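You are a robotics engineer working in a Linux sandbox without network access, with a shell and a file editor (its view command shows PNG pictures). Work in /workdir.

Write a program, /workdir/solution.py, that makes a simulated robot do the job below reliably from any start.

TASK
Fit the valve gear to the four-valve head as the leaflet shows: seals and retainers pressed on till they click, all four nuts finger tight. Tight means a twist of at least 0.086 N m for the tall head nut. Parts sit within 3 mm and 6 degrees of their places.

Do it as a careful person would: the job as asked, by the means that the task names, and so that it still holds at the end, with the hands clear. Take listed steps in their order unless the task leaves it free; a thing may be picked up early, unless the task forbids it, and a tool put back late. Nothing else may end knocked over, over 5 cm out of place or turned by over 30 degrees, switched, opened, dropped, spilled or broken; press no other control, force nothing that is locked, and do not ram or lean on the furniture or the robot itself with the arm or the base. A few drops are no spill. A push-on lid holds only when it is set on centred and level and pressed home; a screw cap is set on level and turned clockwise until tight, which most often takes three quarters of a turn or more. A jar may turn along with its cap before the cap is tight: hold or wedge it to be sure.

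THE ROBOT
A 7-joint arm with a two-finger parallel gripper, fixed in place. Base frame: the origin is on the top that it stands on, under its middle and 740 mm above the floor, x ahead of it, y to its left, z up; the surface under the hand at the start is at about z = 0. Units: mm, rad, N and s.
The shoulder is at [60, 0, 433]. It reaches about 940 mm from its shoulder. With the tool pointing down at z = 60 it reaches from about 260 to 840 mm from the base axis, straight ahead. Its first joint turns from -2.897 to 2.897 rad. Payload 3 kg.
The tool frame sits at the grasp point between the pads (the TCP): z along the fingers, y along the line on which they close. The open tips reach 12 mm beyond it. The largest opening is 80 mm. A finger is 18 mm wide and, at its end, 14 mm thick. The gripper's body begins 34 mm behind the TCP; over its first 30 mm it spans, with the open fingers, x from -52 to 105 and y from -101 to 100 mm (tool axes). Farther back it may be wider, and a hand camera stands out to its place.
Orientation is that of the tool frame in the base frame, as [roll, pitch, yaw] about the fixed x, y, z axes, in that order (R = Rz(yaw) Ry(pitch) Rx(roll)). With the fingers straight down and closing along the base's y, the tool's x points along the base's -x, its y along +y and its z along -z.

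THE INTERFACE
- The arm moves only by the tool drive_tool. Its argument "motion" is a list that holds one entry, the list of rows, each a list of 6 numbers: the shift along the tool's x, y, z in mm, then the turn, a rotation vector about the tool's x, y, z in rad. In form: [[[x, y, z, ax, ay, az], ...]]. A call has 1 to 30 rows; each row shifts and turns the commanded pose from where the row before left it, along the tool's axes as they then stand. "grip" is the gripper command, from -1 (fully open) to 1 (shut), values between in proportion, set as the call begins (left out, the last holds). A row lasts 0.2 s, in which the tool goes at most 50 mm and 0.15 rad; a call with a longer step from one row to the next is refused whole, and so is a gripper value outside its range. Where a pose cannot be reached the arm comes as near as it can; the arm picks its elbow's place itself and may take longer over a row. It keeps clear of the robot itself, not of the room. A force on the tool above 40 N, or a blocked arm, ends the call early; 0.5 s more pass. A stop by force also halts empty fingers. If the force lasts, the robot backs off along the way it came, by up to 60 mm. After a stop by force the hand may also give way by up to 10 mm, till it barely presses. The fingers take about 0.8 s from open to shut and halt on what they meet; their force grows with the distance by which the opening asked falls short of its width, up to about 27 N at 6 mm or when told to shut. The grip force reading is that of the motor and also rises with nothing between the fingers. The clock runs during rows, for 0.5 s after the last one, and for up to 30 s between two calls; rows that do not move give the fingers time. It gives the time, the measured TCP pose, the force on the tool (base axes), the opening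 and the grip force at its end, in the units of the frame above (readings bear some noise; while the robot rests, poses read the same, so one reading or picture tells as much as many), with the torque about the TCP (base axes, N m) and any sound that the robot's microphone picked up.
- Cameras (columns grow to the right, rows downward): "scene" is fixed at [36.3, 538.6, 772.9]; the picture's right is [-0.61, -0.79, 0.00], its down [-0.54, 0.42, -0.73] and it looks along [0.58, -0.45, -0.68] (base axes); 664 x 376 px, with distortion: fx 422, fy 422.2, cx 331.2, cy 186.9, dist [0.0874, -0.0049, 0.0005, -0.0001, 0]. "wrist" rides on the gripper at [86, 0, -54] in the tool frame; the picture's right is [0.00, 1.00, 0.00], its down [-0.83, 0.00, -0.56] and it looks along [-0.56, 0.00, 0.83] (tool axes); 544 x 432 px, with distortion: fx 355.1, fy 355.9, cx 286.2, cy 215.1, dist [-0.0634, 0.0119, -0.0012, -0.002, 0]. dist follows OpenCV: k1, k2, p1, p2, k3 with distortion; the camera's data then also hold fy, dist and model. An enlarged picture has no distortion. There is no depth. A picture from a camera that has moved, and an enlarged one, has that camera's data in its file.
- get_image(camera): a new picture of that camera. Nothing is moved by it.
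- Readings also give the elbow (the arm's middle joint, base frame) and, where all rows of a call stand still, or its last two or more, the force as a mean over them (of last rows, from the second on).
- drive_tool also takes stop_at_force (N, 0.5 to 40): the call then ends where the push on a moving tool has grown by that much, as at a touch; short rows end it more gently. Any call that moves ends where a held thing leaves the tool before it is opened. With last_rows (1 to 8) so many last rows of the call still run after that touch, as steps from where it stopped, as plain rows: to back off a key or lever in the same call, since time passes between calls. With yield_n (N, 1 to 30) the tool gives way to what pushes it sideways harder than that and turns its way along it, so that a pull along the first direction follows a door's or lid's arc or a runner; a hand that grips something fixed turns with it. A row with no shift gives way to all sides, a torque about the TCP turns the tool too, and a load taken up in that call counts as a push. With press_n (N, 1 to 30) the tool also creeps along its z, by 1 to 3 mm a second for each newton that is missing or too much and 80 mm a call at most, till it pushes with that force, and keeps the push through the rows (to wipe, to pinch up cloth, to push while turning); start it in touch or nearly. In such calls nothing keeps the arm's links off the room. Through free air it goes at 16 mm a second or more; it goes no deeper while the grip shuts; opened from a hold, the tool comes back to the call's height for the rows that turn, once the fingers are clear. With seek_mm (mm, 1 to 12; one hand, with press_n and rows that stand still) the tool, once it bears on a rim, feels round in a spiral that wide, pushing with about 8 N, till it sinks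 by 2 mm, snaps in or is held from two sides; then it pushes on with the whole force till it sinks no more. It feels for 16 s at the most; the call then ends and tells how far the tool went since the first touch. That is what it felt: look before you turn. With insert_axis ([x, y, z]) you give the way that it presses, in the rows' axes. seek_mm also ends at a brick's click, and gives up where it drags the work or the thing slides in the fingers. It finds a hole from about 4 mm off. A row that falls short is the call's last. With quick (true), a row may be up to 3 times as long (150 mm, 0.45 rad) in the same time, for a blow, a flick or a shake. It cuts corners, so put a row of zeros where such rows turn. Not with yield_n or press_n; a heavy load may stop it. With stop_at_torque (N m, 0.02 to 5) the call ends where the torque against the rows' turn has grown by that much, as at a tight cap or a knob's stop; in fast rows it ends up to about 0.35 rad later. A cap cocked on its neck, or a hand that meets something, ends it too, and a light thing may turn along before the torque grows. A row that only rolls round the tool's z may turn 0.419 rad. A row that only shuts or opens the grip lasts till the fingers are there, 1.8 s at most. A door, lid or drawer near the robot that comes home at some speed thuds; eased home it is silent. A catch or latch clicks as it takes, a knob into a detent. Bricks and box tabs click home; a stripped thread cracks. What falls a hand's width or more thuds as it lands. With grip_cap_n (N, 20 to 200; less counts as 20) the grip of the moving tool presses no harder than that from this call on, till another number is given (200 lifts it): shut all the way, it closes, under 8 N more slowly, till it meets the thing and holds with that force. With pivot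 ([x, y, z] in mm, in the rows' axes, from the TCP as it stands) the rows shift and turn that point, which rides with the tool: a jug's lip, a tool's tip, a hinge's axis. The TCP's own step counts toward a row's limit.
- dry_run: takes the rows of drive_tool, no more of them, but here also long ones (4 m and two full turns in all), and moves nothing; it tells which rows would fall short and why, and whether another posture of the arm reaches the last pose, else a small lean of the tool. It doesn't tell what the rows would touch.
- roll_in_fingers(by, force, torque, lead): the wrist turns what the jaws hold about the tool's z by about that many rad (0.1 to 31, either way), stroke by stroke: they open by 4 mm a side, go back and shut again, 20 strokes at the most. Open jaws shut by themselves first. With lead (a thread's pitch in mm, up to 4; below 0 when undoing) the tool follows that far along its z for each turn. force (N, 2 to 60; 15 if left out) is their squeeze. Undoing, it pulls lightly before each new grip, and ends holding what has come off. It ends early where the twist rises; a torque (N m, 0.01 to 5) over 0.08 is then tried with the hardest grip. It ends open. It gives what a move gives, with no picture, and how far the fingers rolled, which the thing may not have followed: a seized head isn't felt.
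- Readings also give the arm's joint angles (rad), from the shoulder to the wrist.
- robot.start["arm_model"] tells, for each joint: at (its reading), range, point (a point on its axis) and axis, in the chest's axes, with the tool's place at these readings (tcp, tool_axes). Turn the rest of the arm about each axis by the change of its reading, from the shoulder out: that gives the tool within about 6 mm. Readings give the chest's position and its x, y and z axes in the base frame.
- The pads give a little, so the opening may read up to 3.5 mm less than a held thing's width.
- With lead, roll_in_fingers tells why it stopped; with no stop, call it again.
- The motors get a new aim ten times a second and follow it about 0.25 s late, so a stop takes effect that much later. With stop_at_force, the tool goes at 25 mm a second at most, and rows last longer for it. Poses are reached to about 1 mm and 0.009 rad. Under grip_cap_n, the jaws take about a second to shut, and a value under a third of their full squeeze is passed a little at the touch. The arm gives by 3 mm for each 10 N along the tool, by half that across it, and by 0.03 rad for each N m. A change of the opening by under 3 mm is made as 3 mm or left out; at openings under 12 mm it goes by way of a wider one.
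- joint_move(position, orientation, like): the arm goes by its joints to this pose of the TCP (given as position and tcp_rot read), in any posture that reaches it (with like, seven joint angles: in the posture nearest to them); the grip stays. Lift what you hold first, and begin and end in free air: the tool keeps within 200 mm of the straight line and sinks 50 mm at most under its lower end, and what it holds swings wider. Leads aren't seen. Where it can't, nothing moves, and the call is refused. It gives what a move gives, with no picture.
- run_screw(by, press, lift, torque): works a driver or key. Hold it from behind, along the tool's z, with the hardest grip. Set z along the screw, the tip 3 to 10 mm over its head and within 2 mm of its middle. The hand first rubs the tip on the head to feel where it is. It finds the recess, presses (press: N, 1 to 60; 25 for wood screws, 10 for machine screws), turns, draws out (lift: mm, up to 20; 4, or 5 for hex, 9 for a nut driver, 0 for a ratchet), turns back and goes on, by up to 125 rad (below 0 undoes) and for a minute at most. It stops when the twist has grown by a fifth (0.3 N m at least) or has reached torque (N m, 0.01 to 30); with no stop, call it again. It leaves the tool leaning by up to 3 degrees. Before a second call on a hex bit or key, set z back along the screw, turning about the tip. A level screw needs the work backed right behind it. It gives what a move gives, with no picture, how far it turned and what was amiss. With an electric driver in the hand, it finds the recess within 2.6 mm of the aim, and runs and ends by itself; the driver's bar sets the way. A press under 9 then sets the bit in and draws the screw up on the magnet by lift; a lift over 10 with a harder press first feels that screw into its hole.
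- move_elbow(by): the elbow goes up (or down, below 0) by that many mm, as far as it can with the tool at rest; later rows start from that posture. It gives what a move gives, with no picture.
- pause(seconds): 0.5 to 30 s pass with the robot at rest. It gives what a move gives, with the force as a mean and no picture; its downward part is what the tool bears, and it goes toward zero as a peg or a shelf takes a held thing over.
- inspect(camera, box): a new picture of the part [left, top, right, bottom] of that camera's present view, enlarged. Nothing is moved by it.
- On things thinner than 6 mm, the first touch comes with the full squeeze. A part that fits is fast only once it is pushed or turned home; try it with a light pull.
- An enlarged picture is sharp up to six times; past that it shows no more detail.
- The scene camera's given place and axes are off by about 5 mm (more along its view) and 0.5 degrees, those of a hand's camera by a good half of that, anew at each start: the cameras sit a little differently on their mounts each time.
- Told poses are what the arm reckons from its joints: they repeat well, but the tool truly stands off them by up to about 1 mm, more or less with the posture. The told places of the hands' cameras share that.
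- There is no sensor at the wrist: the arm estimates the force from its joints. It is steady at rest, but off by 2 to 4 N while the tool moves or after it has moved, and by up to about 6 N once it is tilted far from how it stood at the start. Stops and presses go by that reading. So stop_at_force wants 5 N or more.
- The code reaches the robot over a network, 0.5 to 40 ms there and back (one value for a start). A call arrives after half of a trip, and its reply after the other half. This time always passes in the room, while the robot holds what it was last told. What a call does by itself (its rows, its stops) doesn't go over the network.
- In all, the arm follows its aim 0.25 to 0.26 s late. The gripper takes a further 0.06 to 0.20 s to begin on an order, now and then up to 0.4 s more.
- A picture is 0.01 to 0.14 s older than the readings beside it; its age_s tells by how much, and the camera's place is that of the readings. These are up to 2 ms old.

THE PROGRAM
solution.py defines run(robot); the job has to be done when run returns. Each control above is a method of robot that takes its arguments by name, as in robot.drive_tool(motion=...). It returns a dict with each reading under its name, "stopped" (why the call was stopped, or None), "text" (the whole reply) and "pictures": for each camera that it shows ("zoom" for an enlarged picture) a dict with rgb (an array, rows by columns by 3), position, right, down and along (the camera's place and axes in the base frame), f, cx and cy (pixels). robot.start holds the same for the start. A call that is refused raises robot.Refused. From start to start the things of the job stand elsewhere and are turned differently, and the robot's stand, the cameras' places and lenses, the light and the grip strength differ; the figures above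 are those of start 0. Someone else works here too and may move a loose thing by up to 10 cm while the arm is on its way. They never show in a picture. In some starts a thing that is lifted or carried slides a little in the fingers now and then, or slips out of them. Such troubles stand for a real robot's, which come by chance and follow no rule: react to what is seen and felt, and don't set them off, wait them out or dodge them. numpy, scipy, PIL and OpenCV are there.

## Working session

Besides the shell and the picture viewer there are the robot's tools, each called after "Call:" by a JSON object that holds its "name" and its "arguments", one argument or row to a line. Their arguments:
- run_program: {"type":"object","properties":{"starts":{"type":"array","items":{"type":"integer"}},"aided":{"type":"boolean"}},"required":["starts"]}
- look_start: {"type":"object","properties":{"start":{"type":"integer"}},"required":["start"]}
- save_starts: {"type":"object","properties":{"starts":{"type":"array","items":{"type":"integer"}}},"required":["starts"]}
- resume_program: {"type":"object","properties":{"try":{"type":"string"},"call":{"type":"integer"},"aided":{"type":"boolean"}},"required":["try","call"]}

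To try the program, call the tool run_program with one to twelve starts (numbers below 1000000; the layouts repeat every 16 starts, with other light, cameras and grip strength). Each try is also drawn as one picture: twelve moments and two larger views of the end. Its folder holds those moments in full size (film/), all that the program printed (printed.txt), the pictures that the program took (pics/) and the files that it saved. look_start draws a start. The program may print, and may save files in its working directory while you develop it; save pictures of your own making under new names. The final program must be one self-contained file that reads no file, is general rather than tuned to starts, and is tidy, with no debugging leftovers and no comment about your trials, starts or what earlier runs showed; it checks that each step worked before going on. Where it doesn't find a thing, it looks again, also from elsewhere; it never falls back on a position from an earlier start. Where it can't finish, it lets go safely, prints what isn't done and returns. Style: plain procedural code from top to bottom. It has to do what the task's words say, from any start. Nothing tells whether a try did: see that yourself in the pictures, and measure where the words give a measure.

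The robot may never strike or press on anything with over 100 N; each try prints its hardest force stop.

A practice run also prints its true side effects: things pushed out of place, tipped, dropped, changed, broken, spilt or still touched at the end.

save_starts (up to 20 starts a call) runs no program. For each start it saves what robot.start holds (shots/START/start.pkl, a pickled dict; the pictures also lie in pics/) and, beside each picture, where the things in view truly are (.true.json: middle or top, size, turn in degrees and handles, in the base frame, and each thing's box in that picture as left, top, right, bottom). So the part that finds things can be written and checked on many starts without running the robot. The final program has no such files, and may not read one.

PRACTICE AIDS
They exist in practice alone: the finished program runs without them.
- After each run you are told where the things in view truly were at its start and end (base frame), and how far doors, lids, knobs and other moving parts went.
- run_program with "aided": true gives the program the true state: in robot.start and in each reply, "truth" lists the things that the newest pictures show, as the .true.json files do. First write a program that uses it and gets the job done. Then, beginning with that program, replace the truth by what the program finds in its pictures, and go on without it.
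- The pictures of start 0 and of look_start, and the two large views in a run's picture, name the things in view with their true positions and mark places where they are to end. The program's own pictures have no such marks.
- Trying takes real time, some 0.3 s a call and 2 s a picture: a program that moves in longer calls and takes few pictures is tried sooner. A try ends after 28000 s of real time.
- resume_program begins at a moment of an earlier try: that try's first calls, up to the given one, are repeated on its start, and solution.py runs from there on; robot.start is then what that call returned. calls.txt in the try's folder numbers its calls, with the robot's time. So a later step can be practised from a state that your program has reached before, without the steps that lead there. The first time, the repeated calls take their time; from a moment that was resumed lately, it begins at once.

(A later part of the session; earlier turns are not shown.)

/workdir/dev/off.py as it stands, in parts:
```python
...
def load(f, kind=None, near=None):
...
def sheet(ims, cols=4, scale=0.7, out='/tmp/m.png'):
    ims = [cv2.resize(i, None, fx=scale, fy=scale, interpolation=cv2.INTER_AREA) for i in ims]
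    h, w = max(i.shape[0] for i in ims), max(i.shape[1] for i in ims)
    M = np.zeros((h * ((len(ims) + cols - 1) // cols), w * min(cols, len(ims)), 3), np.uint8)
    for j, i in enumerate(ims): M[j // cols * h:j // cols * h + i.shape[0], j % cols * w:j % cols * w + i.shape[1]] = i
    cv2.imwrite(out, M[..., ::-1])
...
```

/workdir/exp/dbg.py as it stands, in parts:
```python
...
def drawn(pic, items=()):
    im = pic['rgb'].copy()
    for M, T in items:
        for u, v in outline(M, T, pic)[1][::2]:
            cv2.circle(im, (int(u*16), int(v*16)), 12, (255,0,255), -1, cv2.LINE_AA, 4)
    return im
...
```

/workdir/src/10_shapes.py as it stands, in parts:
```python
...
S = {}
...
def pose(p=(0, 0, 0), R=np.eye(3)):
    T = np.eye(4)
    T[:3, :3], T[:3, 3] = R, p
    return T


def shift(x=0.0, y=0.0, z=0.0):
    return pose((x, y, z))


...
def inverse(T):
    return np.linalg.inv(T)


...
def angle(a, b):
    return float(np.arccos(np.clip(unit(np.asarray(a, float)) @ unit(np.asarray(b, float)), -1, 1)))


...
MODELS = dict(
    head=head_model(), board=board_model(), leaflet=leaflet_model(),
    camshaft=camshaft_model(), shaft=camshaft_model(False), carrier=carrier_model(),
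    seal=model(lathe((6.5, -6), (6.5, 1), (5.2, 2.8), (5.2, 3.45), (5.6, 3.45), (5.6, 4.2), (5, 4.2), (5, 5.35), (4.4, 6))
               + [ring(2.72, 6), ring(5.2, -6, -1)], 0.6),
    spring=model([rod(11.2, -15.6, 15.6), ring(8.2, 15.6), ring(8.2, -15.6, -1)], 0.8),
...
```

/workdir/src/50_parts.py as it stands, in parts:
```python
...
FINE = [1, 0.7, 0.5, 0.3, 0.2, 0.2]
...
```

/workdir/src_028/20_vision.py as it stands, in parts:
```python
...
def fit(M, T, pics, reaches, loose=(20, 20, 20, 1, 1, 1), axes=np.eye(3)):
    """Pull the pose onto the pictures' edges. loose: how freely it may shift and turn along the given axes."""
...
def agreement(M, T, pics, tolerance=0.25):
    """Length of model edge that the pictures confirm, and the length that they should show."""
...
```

View /tmp/m.png

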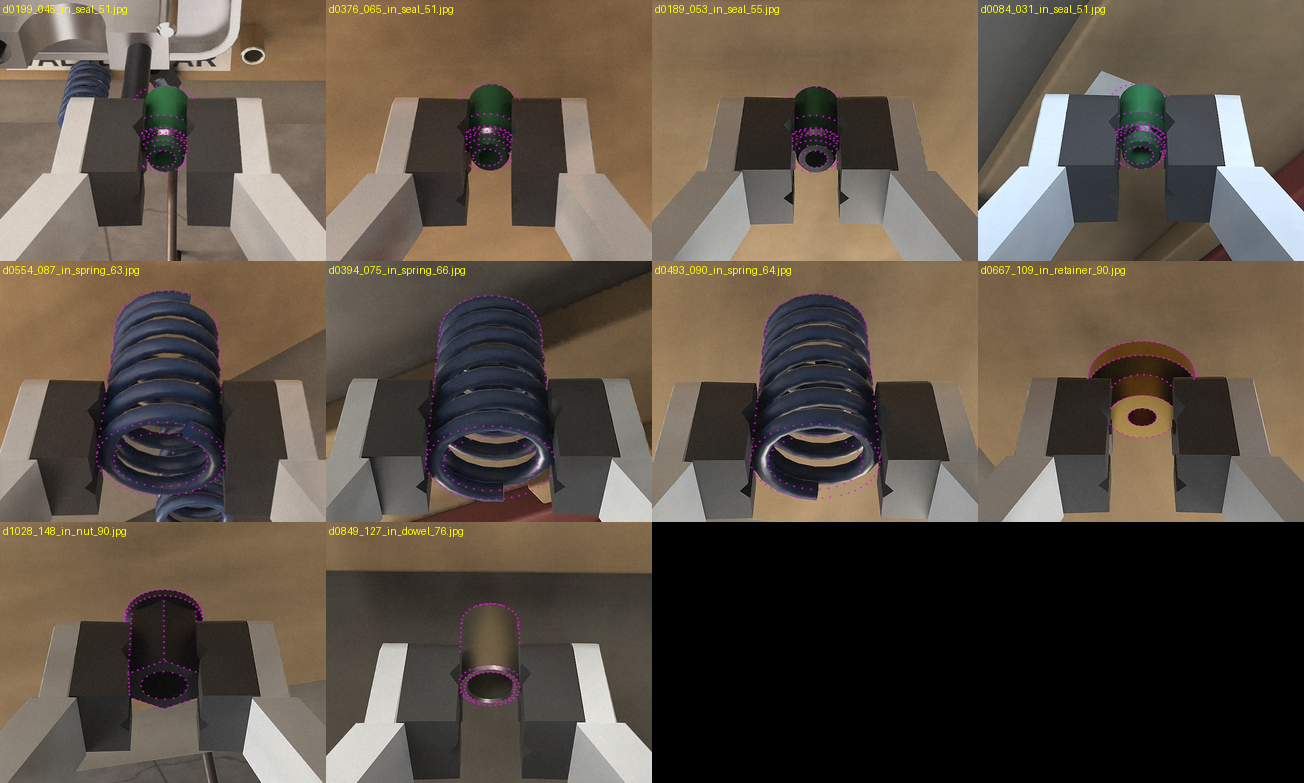

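```bash
cd /workdir/dev && cat > t_sq.py <<'EOF'
from off import *
fs = sorted(glob.glob('/workdir/runs/028_start*/*_in_seal*.pkl'))
ims=[]
for f in fs[::3]:
    pic, poses = load(f); kind, G = S['held']['kind'], S['held']['G']; tool = pic['tool']; M = MODELS['seal']
    out = []
    for sx, sy in ((1,1),(1,.8),(1,.72),(1.06,.72),(1.12,.72),(1,.65),(1.06, (S['gap']+1.5)/13)):
        K = pose(G[:3,3]) @ np.diag([sx, sy, 1, 1]) @ pose(-G[:3,3])
        fits = []
        for z in (0, -2.5, 2.5, 5):
            T = fit(M, tool @ shift(z=z) @ K @ G, [pic], [1.5] + FINE, (0.7, 0.5, 0.7, 0.02, 0.08, 0.02), tool[:3, :3])
            fits.append((np.divide(*agreement(M, T, [pic])) - 0.05 * (z != 0), T))
        share, T = max(fits, key=lambda c: c[0]); seen = inverse(tool) @ T
        out.append('%.2f' % share)
        if (sx, sy) == (1, .72): ims.append(drawn(pic, [(M, T)])[100:330, 160:390]); d = (seen - G)[:3,3], round(np.degrees(angle(seen[:3,2], G[:3,2])),1)
    print(f[-32:], S['gap'], out, *d)
sheet(ims[:12], 6, 0.95)
EOF
python3 t_sq.py
```

```text
_start0/d0106_032_in_seal_49.pkl 8.8 ['0.52', '0.69', '0.72', '0.71', '0.66', '0.60', '0.66'] [0.14 0.21 0.13] 0.6
_start0/d0160_040_in_seal_58.pkl 8.7 ['0.59', '0.71', '0.71', '0.71', '0.67', '0.62', '0.70'] [0.   0.51 0.02] 0.3
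_start0/d0267_050_in_seal_51.pkl 8.5 ['0.54', '0.74', '0.75', '0.74', '0.70', '0.65', '0.74'] [0.13 0.32 0.21] 0.3
_start0/d0296_057_in_seal_50.pkl 8.5 ['0.50', '0.66', '0.68', '0.67', '0.63', '0.60', '0.67'] [ 0.07  0.59 -0.07] 0.6
_start0/d0379_067_in_seal_49.pkl 8.5 ['0.50', '0.66', '0.69', '0.69', '0.65', '0.62', '0.69'] [ 0.14  0.37 -0.03] 0.2
_start1/d0124_046_in_seal_56.pkl 8.6 ['0.58', '0.75', '0.75', '0.73', '0.68', '0.66', '0.75'] [ 0.13  0.11 -0.06] 0.2
_start1/d0194_055_in_seal_50.pkl 8.6 ['0.53', '0.72', '0.67', '0.67', '0.64', '0.59', '0.72'] [ 0.1   0.3  -0.04] 0.2
_start1/d0303_065_in_seal_54.pkl 8.6 ['0.56', '0.78', '0.74', '0.74', '0.71', '0.64', '0.79'] [0.6  0.24 0.4 ] 0.2
_start2/d0089_033_in_seal_51.pkl 9.0 ['0.52', '0.69', '0.68', '0.68', '0.64', '0.58', '0.63'] [ 0.04  0.56 -0.02] 0.1
_start2/d0197_044_in_seal_50.pkl 8.0 ['0.50', '0.70', '0.78', '0.74', '0.69', '0.67', '0.74'] [ 0.04  0.18 -0.08] 1.3
_start2/d0265_052_in_seal_51.pkl 8.4 ['0.50', '0.71', '0.77', '0.74', '0.68', '0.66', '0.73'] [ 0.    0.17 -0.33] 0.2
_start2/d0310_059_in_seal_46.pkl 8.2 ['0.46', '0.67', '0.74', '0.72', '0.68', '0.62', '0.71'] [ 0.17  0.15 -0.08] 0.2
_start3/d0110_037_in_seal_44.pkl 8.1 ['0.45', '0.62', '0.74', '0.70', '0.65', '0.65', '0.69'] [-0.44  0.17 -0.43] 0.1
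_start3/d0171_045_in_seal_46.pkl 8.6 ['0.47', '0.63', '0.72', '0.70', '0.65', '0.62', '0.63'] [ 0.1   0.49 -0.08] 0.2
_start3/d0236_053_in_seal_46.pkl 8.4 ['0.47', '0.62', '0.72', '0.69', '0.65', '0.65', '0.63'] [-0.04  0.49  0.03] 0.3
_start3/d0334_062_in_seal_50.pkl 8.1 ['0.50', '0.67', '0.79', '0.76', '0.70', '0.67', '0.75'] [ 0.04  0.17 -0.07] 0.4
_start3/d0399_070_in_seal_43.pkl 8.4 ['0.43', '0.63', '0.74', '0.69', '0.65', '0.67', '0.65'] [-0.15  0.15  0.04] 0.1
_start3/d0516_080_in_seal_44.pkl 8.4 ['0.43', '0.66', '0.75', '0.71', '0.67', '0.67', '0.67'] [-0.18  0.16 -0.18] 0.1
_start3/d0577_088_in_seal_46.pkl 8.6 ['0.43', '0.65', '0.66', '0.67', '0.64', '0.55', '0.66'] [ 0.16  0.35 -0.1 ] 0.5
_start3/d0642_096_in_seal_44.pkl 8.4 ['0.45', '0.67', '0.73', '0.71', '0.66', '0.62', '0.69'] [-0.03  0.19 -0.28] 0.3
```

View /tmp/m.png

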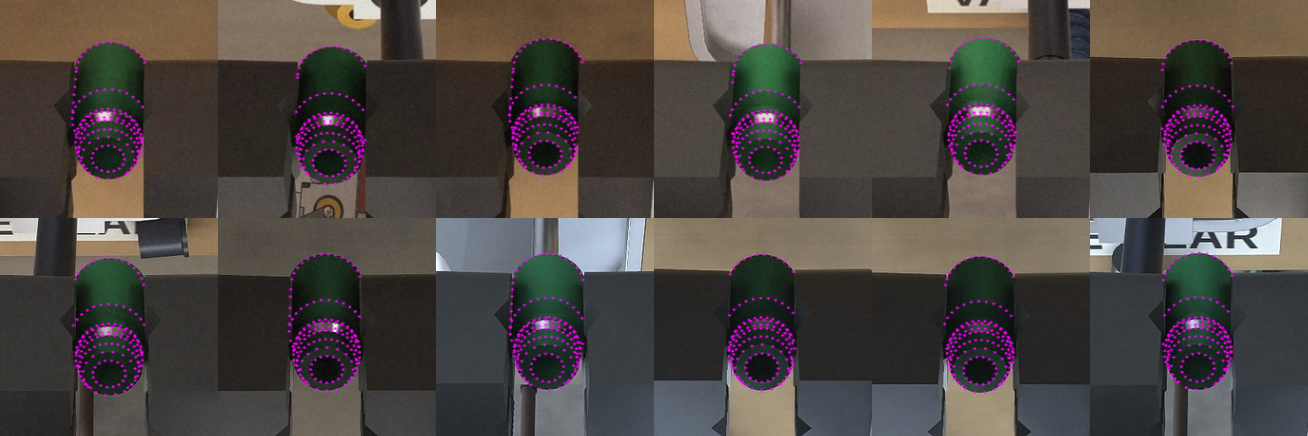

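```bash
cd /workdir && grep -v -E "spot|inhand|examine|hover|plan|place|miss \[|cpu|big" runs/028_start1/log.txt | cut -c1-190 | awk 'NR<=150'
```

```text
   6.3 bench True [ 440.26  309.66    0.33    0.08   -0.01 -179.99] [-0.18  0.45  2.42 -0.08 -0.35  0.27]
   6.3 leaflet [ 60.19 228.91  -0.3   -0.01  -0.05  11.9 ]
  65.5 missing {}
  65.5 ===== seal [33.  15.  82.2]
  92.2   gap 8.4 of 13.0
  98.4     ! p [609.9 315.8  26.4] F [-2.5  0.2 -0.4] gap 8.6 STOP stopped in row 4: the force on the tool changed by as much as was asked; the commanded pose now lies on the ro 
 123.0   gap 8.6 of 13
 129.4   head 0.74 [ 0.12 -0.58 -0.09]
 136.1     ! p [406.8 295.6 122.5] F [-1.6 -1.9 -1.3] gap 11.2 STOP stopped in row 6: the force on the tool changed by as much as was asked; the commanded pose now lies on the ro 
 146.4     ! p [407.5 295.2 102.5] F [0.  0.3 1.2] gap 6.6 STOP stopped in row 4: the force on the tool changed by as much as was asked; the commanded pose now lies on the ro 
 147.7     ! p [407.6 295.  101. ] F [-6.4 -3.9 24.4] gap 6.6  {'heard': 'snap'}
 148.8   press 7 0.2 F 25.5
 150.6 ===== seal [ 33.  -15.   82.2]
 167.6   gap 8.8 of 13.0
 188.1   gap 8.8 of 13
 194.2   head 0.81 [-0.05 -0.59  0.03]
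 195.4     ! p [407.1 326.  123. ] F [ 0.2 -0.2 -1.8] gap 11.4 STOP stopped in row 5: the force on the tool changed by as much as was asked; the commanded pose now lies on the ro 
 207.4     ! p [406.8 326.4 102.5] F [-0.8 -0.8 -0.6] gap 6.8 STOP stopped in row 4: the force on the tool changed by as much as was asked; the commanded pose now lies on the ro 
 209.8   press 7 1.2 F 22.7
 209.8     ! p [406.8 326.3 101. ] F [-9.5 -9.5 27.4] gap 6.8  {'heard': 'snap'}
 210.6   press 10 0.2 F 30.5
 212.5 ===== seal [-33.   15.   82.2]
 230.6   gap 8.8 of 13.0
 255.3   gap 8.6 of 13
 261.7   head 0.76 [-0.41  0.57 -0.07]
 264.0     ! p [473.2 295.8 122.9] F [-2.3 -0.5  1.8] gap 10.8 STOP stopped in row 6: the force on the tool changed by as much as was asked; the commanded pose now lies on the ro 
 277.1     ! p [473.8 295.6 102.3] F [-0.5  1.   0.6] gap 7.0 STOP stopped in row 4: the force on the tool changed by as much as was asked; the commanded pose now lies on the ro 
 278.4     ! p [473.8 295.5 101.3] F [-6.9 -3.5 19.1] gap 7.0  {'heard': 'snap'}
 279.5   press 7 0.4 F 20.6
 281.3 ===== seal [-33.  -15.   82.2]
 302.4   gap 8.8 of 13
 309.5   head 0.79 [-0.18 -0.37  0.02]
 314.0     ! p [473.4 326.1 122.9] F [-0.5  0.7 -1.3] gap 11.2 STOP stopped in row 6: the force on the tool changed by as much as was asked; the commanded pose now lies on the ro 
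 318.0     ! p [472.8 326.4 116.9] F [-1.1 -1.1 -0.6] gap 11.4 STOP stopped in row 5: the force on the tool changed by as much as was asked; the commanded pose now lies on the ro 
 328.0     ! p [473.7 326.5 102.6] F [-0.4 -0.5 -0.1] gap 7.0 STOP stopped in row 5: the force on the tool changed by as much as was asked; the commanded pose now lies on the ro 
 331.7     ! p [473.8 326.  101.4] F [-1.5 -0.3 -0.2] gap 7.0 STOP stopped in row 2: the force on the tool changed by as much as was asked; the commanded pose now lies on the ro {'heard': 's
 334.3 ===== spring [33.  15.  83.3]
 349.6   gap 22.2 of 23
 356.5   head 0.73 [-0.22 -0.02  0.08]
 362.1     ! p [408.2 296.3 101.7] F [-2.2  0.5  0.7] gap 22.2 STOP stopped in row 17: the force on the tool changed by as much as was asked; the commanded pose now lies on the r 
 373.2     ! p [408.2 295.3 113.2] F [-1.7 -0.1  1.4] gap 15.2 STOP stopped in row 5: the force on the tool changed by as much as was asked; the commanded pose now lies on the ro 
 376.9 ===== spring [ 33.  -15.   83.3]
 393.2   gap 22.0 of 23
 398.4   head 0.79 [ 0.61  0.26 -0.14]
 399.6     ! p [407.7 325.   98.4] F [-0.3 -0.7  1.8] gap 22.0 STOP stopped in row 17: the force on the tool changed by as much as was asked; the commanded pose now lies on the r 
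 413.2     ! p [407.5 325.3 113.3] F [-2.3  0.8  1.5] gap 14.7 STOP stopped in row 4: the force on the tool changed by as much as was asked; the commanded pose now lies on the ro 
 416.8 ===== spring [-33.   15.   83.3]
 437.2   gap 22.2 of 23
 459.8   gap 22.0 of 23
 466.1   head 0.79 [0.49 0.19 0.09]
 475.6     ! p [472.8 295.6 113.1] F [-1.4 -0.3 -0.1] gap 15.0 STOP stopped in row 5: the force on the tool changed by as much as was asked; the commanded pose now lies on the ro 
 479.3 ===== spring [-33.  -15.   83.3]
 491.7   gap 22.2 of 23
 498.4   head 0.82 [-0.98 -0.51 -0.02]
 500.7     ! p [473.7 325.7 101.7] F [-0.4 -1.6 -0.6] gap 22.2 STOP stopped in row 17: the force on the tool changed by as much as was asked; the commanded pose now lies on the r 
 512.7     ! p [473.5 326.1 113.1] F [-2.8 -0.1  1.1] gap 15.4 STOP stopped in row 4: the force on the tool changed by as much as was asked; the commanded pose now lies on the ro 
 516.3 ===== retainer [ 33.  15. 104.]
 529.2   gap 20.5 of 22.0
 534.8     ! p [294.8 390.7  25.6] F [-0.4  1.6  0.3] gap 20.5 STOP stopped in row 4: the force on the tool changed by as much as was asked; the commanded pose now lies on the ro 
 551.3   gap 12.1 of 13
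 558.7   head 0.75 [0.46 0.18 0.03]
 559.9     ! p [407.5 296.  119.8] F [-1.8 -1.5  2.2] gap 12.1 STOP stopped in row 6: the force on the tool changed by as much as was asked; the commanded pose now lies on the ro 
 566.9     ! p [407.4 296.  123.7] F [-2.9 -1.   1.1] gap 7.9 STOP stopped in row 4: the force on the tool changed by as much as was asked; the commanded pose now lies on the ro 
 568.2     ! p [407.4 295.9 122.5] F [-6.2 -6.3 18. ] gap 7.9  {'heard': 'snap'}
 569.3   press 7 -0.1 F 20.1
 571.1 ===== retainer [ 33. -15. 104.]
 590.6   gap 12.1 of 13
 598.8   head 0.8 [-0.14  0.08 -0.11]
 605.7     ! p [408.2 324.7 129.9] F [-2.6 -0.9 -0.9] gap 12.1 STOP stopped in row 3: the force on the tool changed by as much as was asked; the commanded pose now lies on the ro 
 619.5     ! p [407.7 325.7 123.7] F [-1.5 -2.3  1.5] gap 7.7 STOP stopped in row 4: the force on the tool changed by as much as was asked; the commanded pose now lies on the ro 
 620.8     ! p [407.9 325.7 122.4] F [-6.5 -6.  20.4] gap 7.7  {'heard': 'snap'}
 621.9   press 7 -0.2 F 22.2
 623.6 ===== retainer [-33.  15. 104.]
 642.1   gap 20.2 of 22.0
 666.5   gap 11.7 of 13
 674.1   head 0.79 [-0.45 -0.37  0.06]
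 679.7     ! p [473.9 294.4 130.3] F [-0.9  0.3 -0.4] gap 11.7 STOP stopped in row 4: the force on the tool changed by as much as was asked; the commanded pose now lies on the ro 
 683.3     ! p [473.6 294.3 120. ] F [-2.5 -1.4  2.2] gap 11.7 STOP stopped in row 4: the force on the tool changed by as much as was asked; the commanded pose now lies on the ro 
 694.3     ! p [473.9 295.9 123.6] F [-2.8 -1.6  0.9] gap 7.3 STOP stopped in row 4: the force on the tool changed by as much as was asked; the commanded pose now lies on the ro 
 695.6     ! p [474.  296.  122.3] F [-7.9 -5.8 19.1] gap 7.3  {'heard': 'snap'}
 696.7   press 7 -0.3 F 21.5
 698.4 ===== retainer [-33. -15. 104.]
 722.4   gap 12.5 of 13
 732.1   head 0.72 [ 0.62  0.18 -0.03]
 742.9     ! p [473.4 325.2 123.8] F [-0.5 -0.8 -2.4] gap 7.0 STOP stopped in row 4: the force on the tool changed by as much as was asked; the commanded pose now lies on the ro 
 744.2     ! p [473.9 325.4 122.5] F [-6.6 -6.9 19.4] gap 7.0  {'heard': 'snap'}
 745.3   press 7 -0.1 F 21.6
 747.0 ===== camshaft [ 0.  0. 89.]
 772.0   gap 26.4 of 26.8
 781.6     ! p [627.3 228.3  49.3] F [-1.4  0.  -2.7] gap 26.4 STOP stopped in row 4: the force on the tool changed by as much as was asked; the commanded pose now lies on the ro 
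 788.9     swing False [-0.34  0.77  0.74  1.99 -1.39  0.44 -2.  ] [ 0.51  0.57 -0.1   2.12 -0.24  0.05 -2.74]
 811.0   gap 26.4 of 26.8
 821.6   head 0.79 [-0.43 -0.63 -0.12]
 828.1   seen 0.82 [-0.69  0.92 -0.18  0.1  -1.3   0.06]
 828.1 ===== dowel [23. 44. 92.]
 847.7   gap 11.0 of 12
 855.3   head 0.75 [0.42 1.47 0.3 ]
 867.8     ! p [415.4 266.2 113.2] F [-0.2 -0.2  2.6] gap 9.7 STOP stopped in row 5: the force on the tool changed by as much as was asked; the commanded pose now lies on the ro 
 871.7 ===== dowel [-23. -44.  92.]
 884.4   gap 10.8 of 12
 891.2   head 0.8 [-0.23 -0.09 -0.  ]
 902.0     ! p [466.  354.3 114.5] F [ 1.5 -1.   0.5] gap 9.5 STOP stopped in row 5: the force on the tool changed by as much as was asked; the commanded pose now lies on the ro 
 905.7 ===== carrier [ 0.  0. 89.]
 915.5     ! p [174.9 264.3  55.8] F [-0.5 -0.7  1.6] gap 25.3 STOP stopped in row 4: the force on the tool changed by as much as was asked; the commanded pose now lies on the ro 
 918.5   gap 17.8 of 17.1
 938.8   gap 17.8 of 17.1
 944.5   head 0.77 [-0.45 -0.43 -0.15]
 946.9     ! p [441.  309.9 133.7] F [-1.7  1.4 -2.5] gap 17.8 STOP stopped in row 13: the force on the tool changed by as much as was asked; the commanded pose now lies on the r 
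 957.2     ! p [441.2 310.4 143. ] F [0.2 0.  0. ] gap 7.7 STOP stopped in row 4: the force on the tool changed by as much as was asked; the commanded pose now lies on the ro 
 960.1 ===== nut [ 23.  44. 120.]
 970.5   gap 15.6 of 16.0
 977.6     ! p [168.7 343.   29.3] F [-0.6 -0.2  0.7] gap 15.6 STOP stopped in row 4: the force on the tool changed by as much as was asked; the commanded pose now lies on the ro 
 994.3   gap 14.3 of 14.5
1027.2   gap 12.5 of 13
1032.9   head 0.69 [-0.14 -0.16  0.01]
1035.3     ! p [418.1 267.2 139.8] F [-0.2  3.3 -1.3] gap 12.5 STOP stopped in row 2: the force on the tool passed its limit at 40 N (the readings are from after the stop); the c 
1042.6     stroke 12.5 5.8
1046.3     stroke 12.5 4.0
1049.7     stroke 12.5 3.4
1053.1     stroke 12.5 3.2
1056.1     stroke 12.5 5.2
1059.8     stroke 12.5 1.4
1063.3     stroke 12.5 3.3
1066.3     stroke 12.5 2.5
1067.8   seen 0.88 [-0.33  0.64  5.52  0.    0.02 16.84]
1071.2     stroke 12.5 1.6
1074.5     stroke 12.5 2.5
1077.6     stroke 12.5 4.0
1080.6     stroke 12.5 4.6
1083.6     stroke 12.5 2.3
1086.7     stroke 12.5 2.7
1089.7     stroke 12.5 3.5
1092.7     stroke 12.5 1.8
1095.7     stroke 12.5 3.4
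1098.9     stroke 12.5 3.5
1100.4   seen 0.86 [ 0.54  0.15  3.96  0.01  0.04 16.45]
1103.9     stroke 12.5 1.6
1107.4     stroke 12.5 2.4
1110.4     stroke 12.5 3.0
1113.4     stroke 12.5 3.5
1116.4     stroke 12.5 4.0
1119.7     stroke 12.5 2.8
1122.7     stroke 12.5 3.2
1125.7     stroke 12.5 1.5
1129.0     stroke 12.5 3.3
1130.6   seen 0.84 [ 0.76  0.06  1.7  -0.02  0.01 16.85]
1133.9     stroke 12.5 5.0
1137.5     stroke 12.5 3.8
1139.1   seen 0.87 [ 1.01 -0.19  1.24 -0.01  0.05 16.8 ]
1147.3     roll p [418.3 266.4 133.8] F [-0.6  0.6 -0.6] gap 21.8  {'fingers rolled': 1.047, 'strokes': 1}
```

```bash
cd /workdir && grep -v -E "spot|inhand|examine|hover|plan|place|miss \[|cpu|big|stroke " runs/028_start1/log.txt | cut -c1-260 | awk 'NR>123' | sed 's/STOP stopped in row .*: the force on the tool changed.*/STOP touch/' | head -90; cat runs/028_start1/printed.txt | tail -5; tail -3 runs/028_start1/calls.txt
```

```text
1169.7     roll p [418.4 266.5 134.7] F [-0.4  0.8 -0.5] gap 21.8  {'fingers rolled': 1.047, 'strokes': 1}
1177.6     roll p [417.6 266.8 134.8] F [-0.2 -1.4  0.7] gap 21.8  {'fingers rolled': 1.047, 'strokes': 1}
1178.7     ! p [418.  267.6 135.3] F [-1.6  0.4 -1.5] gap 21.3 STOP the twist at the wrist rose to the torque asked for {'fingers rolled': 0.209, 'strokes': 2}
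1190.9     roll p [418.  267.6 135.3] F [-1.6  0.4 -1.5] gap 21.3 STOP the twist at the wrist rose to the torque asked for {'fingers rolled': 0.209, 'strokes': 2}
1191.9   seen 0.88 [ 0.63  0.38 -0.2   0.    0.04 -7.88]
1195.4 ===== nut [-23. -44. 120.]
1206.6   gap 15.6 of 16.0
1235.9   gap 14.3 of 14.5
1272.4   gap 12.5 of 13
1279.2   head 0.79 [0.52 0.44 0.05]
1281.5     ! p [463.1 353.5 138.3] F [-1.8 -0.6  1.3] gap 12.5 STOP touch
1311.7   seen 0.94 [ 0.46 -0.19  5.84 -0.04  0.02 17.26]
1346.8   seen 0.89 [ 0.18  0.01  3.56 -0.03  0.03 17.84]
1376.5   seen 0.93 [ 0.3  -0.03  1.94 -0.02  0.03 17.32]
1388.9   seen 0.92 [-0.14 -0.08  1.83 -0.04  0.03 18.13]
1396.6     roll p [463.  353.9 134.6] F [-0.4 -0.7  0.5] gap 21.8  {'fingers rolled': 1.047, 'strokes': 1}
1404.1     roll p [463.6 354.4 134.8] F [-0.3 -0.1 -1.1] gap 21.8  {'fingers rolled': 1.047, 'strokes': 1}
1411.8     roll p [462.3 353.5 135.3] F [-0.2 -1.4 -0.8] gap 21.8  {'fingers rolled': 1.047, 'strokes': 1}
1419.1     roll p [463.  354.  134.7] F [ 0.5  1.3 -0.8] gap 21.8  {'fingers rolled': 1.047, 'strokes': 1}
1426.5     roll p [463.2 354.  135.3] F [-1.7  0.2  1.5] gap 21.6  {'fingers rolled': 1.047, 'strokes': 1}
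1433.7     roll p [462.6 353.8 136.1] F [-0.3 -0.7 -0.1] gap 21.8  {'fingers rolled': 1.047, 'strokes': 1}
1434.8     ! p [463.  353.6 134.9] F [-1.2 -1.2 -1.5] gap 21.8 STOP the twist at the wrist rose to the torque asked for {'fingers rolled': 0.035, 'strokes': 2}
1446.4     roll p [463.  353.6 134.9] F [-1.2 -1.2 -1.5] gap 21.8 STOP the twist at the wrist rose to the torque asked for {'fingers rolled': 0.035, 'strokes': 2}
1447.1   seen 0.92 [ 0.1  -0.09  0.07 -0.04  0.03 12.65]
1450.1 ===== nut [ 23. -44. 120.]
1461.9   gap 14.3 of 14.5
1474.7     ! p [218.9 321.2  27.2] F [-0.2  0.2 -1.3] gap 14.3 STOP touch
1497.0   gap 12.5 of 13
1504.7   head 0.79 [ 0.39 -0.47 -0.11]
1508.1     ! p [416.6 354.5 138.8] F [ 0.8 -2.   0. ] gap 12.5 STOP touch
1538.3   seen 0.9 [ -0.26  -0.03   5.66  -0.05  -0.01 -18.96]
1573.0   seen 0.9 [ 0.15  0.14  3.41 -0.04 -0.02 41.25]
1600.1   seen 0.9 [ -0.13  -0.2    2.26  -0.04  -0.01 -17.85]
1617.3   seen 0.92 [ -0.17   0.13   1.2   -0.05  -0.02 -18.69]
1624.7     roll p [417.4 354.8 134.6] F [-0.9 -1.1 -1.1] gap 21.8  {'fingers rolled': 1.047, 'strokes': 1}
1632.4     roll p [417.3 355.1 134.7] F [0.2 0.1 0. ] gap 21.8  {'fingers rolled': 1.047, 'strokes': 1}
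1639.8     roll p [417.2 355.3 134.8] F [ 0.  -0.1 -1.3] gap 21.8  {'fingers rolled': 1.047, 'strokes': 1}
1647.3     roll p [417.3 354.7 134.8] F [-0.4 -2.  -1.4] gap 21.8  {'fingers rolled': 1.047, 'strokes': 1}
1654.7     roll p [417.2 355.  135. ] F [-0.9 -0.6  0.6] gap 21.8  {'fingers rolled': 1.047, 'strokes': 1}
1662.4     roll p [417.4 354.5 134.7] F [-1.9 -0.7  0.8] gap 21.8  {'fingers rolled': 1.047, 'strokes': 1}
1679.8     roll p [417.3 355.2 135.3] F [-2.8 -1.9 -1.2] gap 21.6  {'fingers rolled': 1.047, 'strokes': 3}
1681.1     ! p [416.4 354.8 134.5] F [-1.4 -0.1  0.6] gap 21.8 STOP the twist at the wrist rose to the torque asked for {'fingers rolled': 0.017, 'strokes': 2}
1692.3     roll p [416.4 354.8 134.5] F [-1.4 -0.1  0.6] gap 21.8 STOP the twist at the wrist rose to the torque asked for {'fingers rolled': 0.017, 'strokes': 2}
1693.0   seen 0.94 [-0.04 -0.2  -0.03 -0.02 -0.01 36.6 ]
1695.7 ===== nut [-23.  44. 120.]
1714.1   gap 14.1 of 14.5
1751.1   gap 12.5 of 13
1762.9   head 0.81 [ 0.08  0.16 -0.06]
1766.2     ! p [463.1 266.5 138.6] F [0.2 0.4 1.1] gap 12.5 STOP touch
1796.6   seen 0.89 [ 0.5   0.07  5.58 -0.04  0.02 41.73]
1828.9   seen 0.9 [ -0.42  -0.34   3.85  -0.02   0.01 -17.87]
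1860.1   seen 0.9 [ -0.42  -0.43   1.69  -0.03   0.02 -17.92]
1867.6   seen 0.87 [-0.41 -0.54  1.43 -0.    0.02 42.11]
1871.9   seen 0.89 [-0.42 -0.05  0.85 -0.01  0.02 41.5 ]
1879.5     roll p [463.1 266.3 133.9] F [ 0.6 -0.1 -1.3] gap 21.6  {'fingers rolled': 1.047, 'strokes': 1}
1886.7     roll p [463.1 266.3 135.7] F [-0.7  0.2 -0.7] gap 21.3  {'fingers rolled': 1.047, 'strokes': 1}
1893.8     roll p [463.3 266.5 134.5] F [ 0.4  0.9 -0.9] gap 21.8  {'fingers rolled': 1.047, 'strokes': 1}
1901.2     roll p [463.3 266.5 134.9] F [-1.7  0.1  0. ] gap 21.8  {'fingers rolled': 1.047, 'strokes': 1}
1908.9     roll p [463.1 267.  135.5] F [-1.7 -0.6 -1.4] gap 21.6  {'fingers rolled': 1.047, 'strokes': 1}
1910.0     ! p [463.1 266.3 135.2] F [-0.1 -1.2  0.5] gap 21.3 STOP the twist at the wrist rose to the torque asked for {'fingers rolled': 0.035, 'strokes': 2}
1921.0     roll p [463.1 266.3 135.2] F [-0.1 -1.2  0.5] gap 21.3 STOP the twist at the wrist rose to the torque asked for {'fingers rolled': 0.035, 'strokes': 2}
1921.7   seen 0.89 [-0.38 -0.12 -0.17 -0.01  0.03 36.11]
The valve gear is fitted.
1171 1924.7 s drive_tool
1172 1926.0 s drive_tool
1173 1927.3 s drive_tool
```

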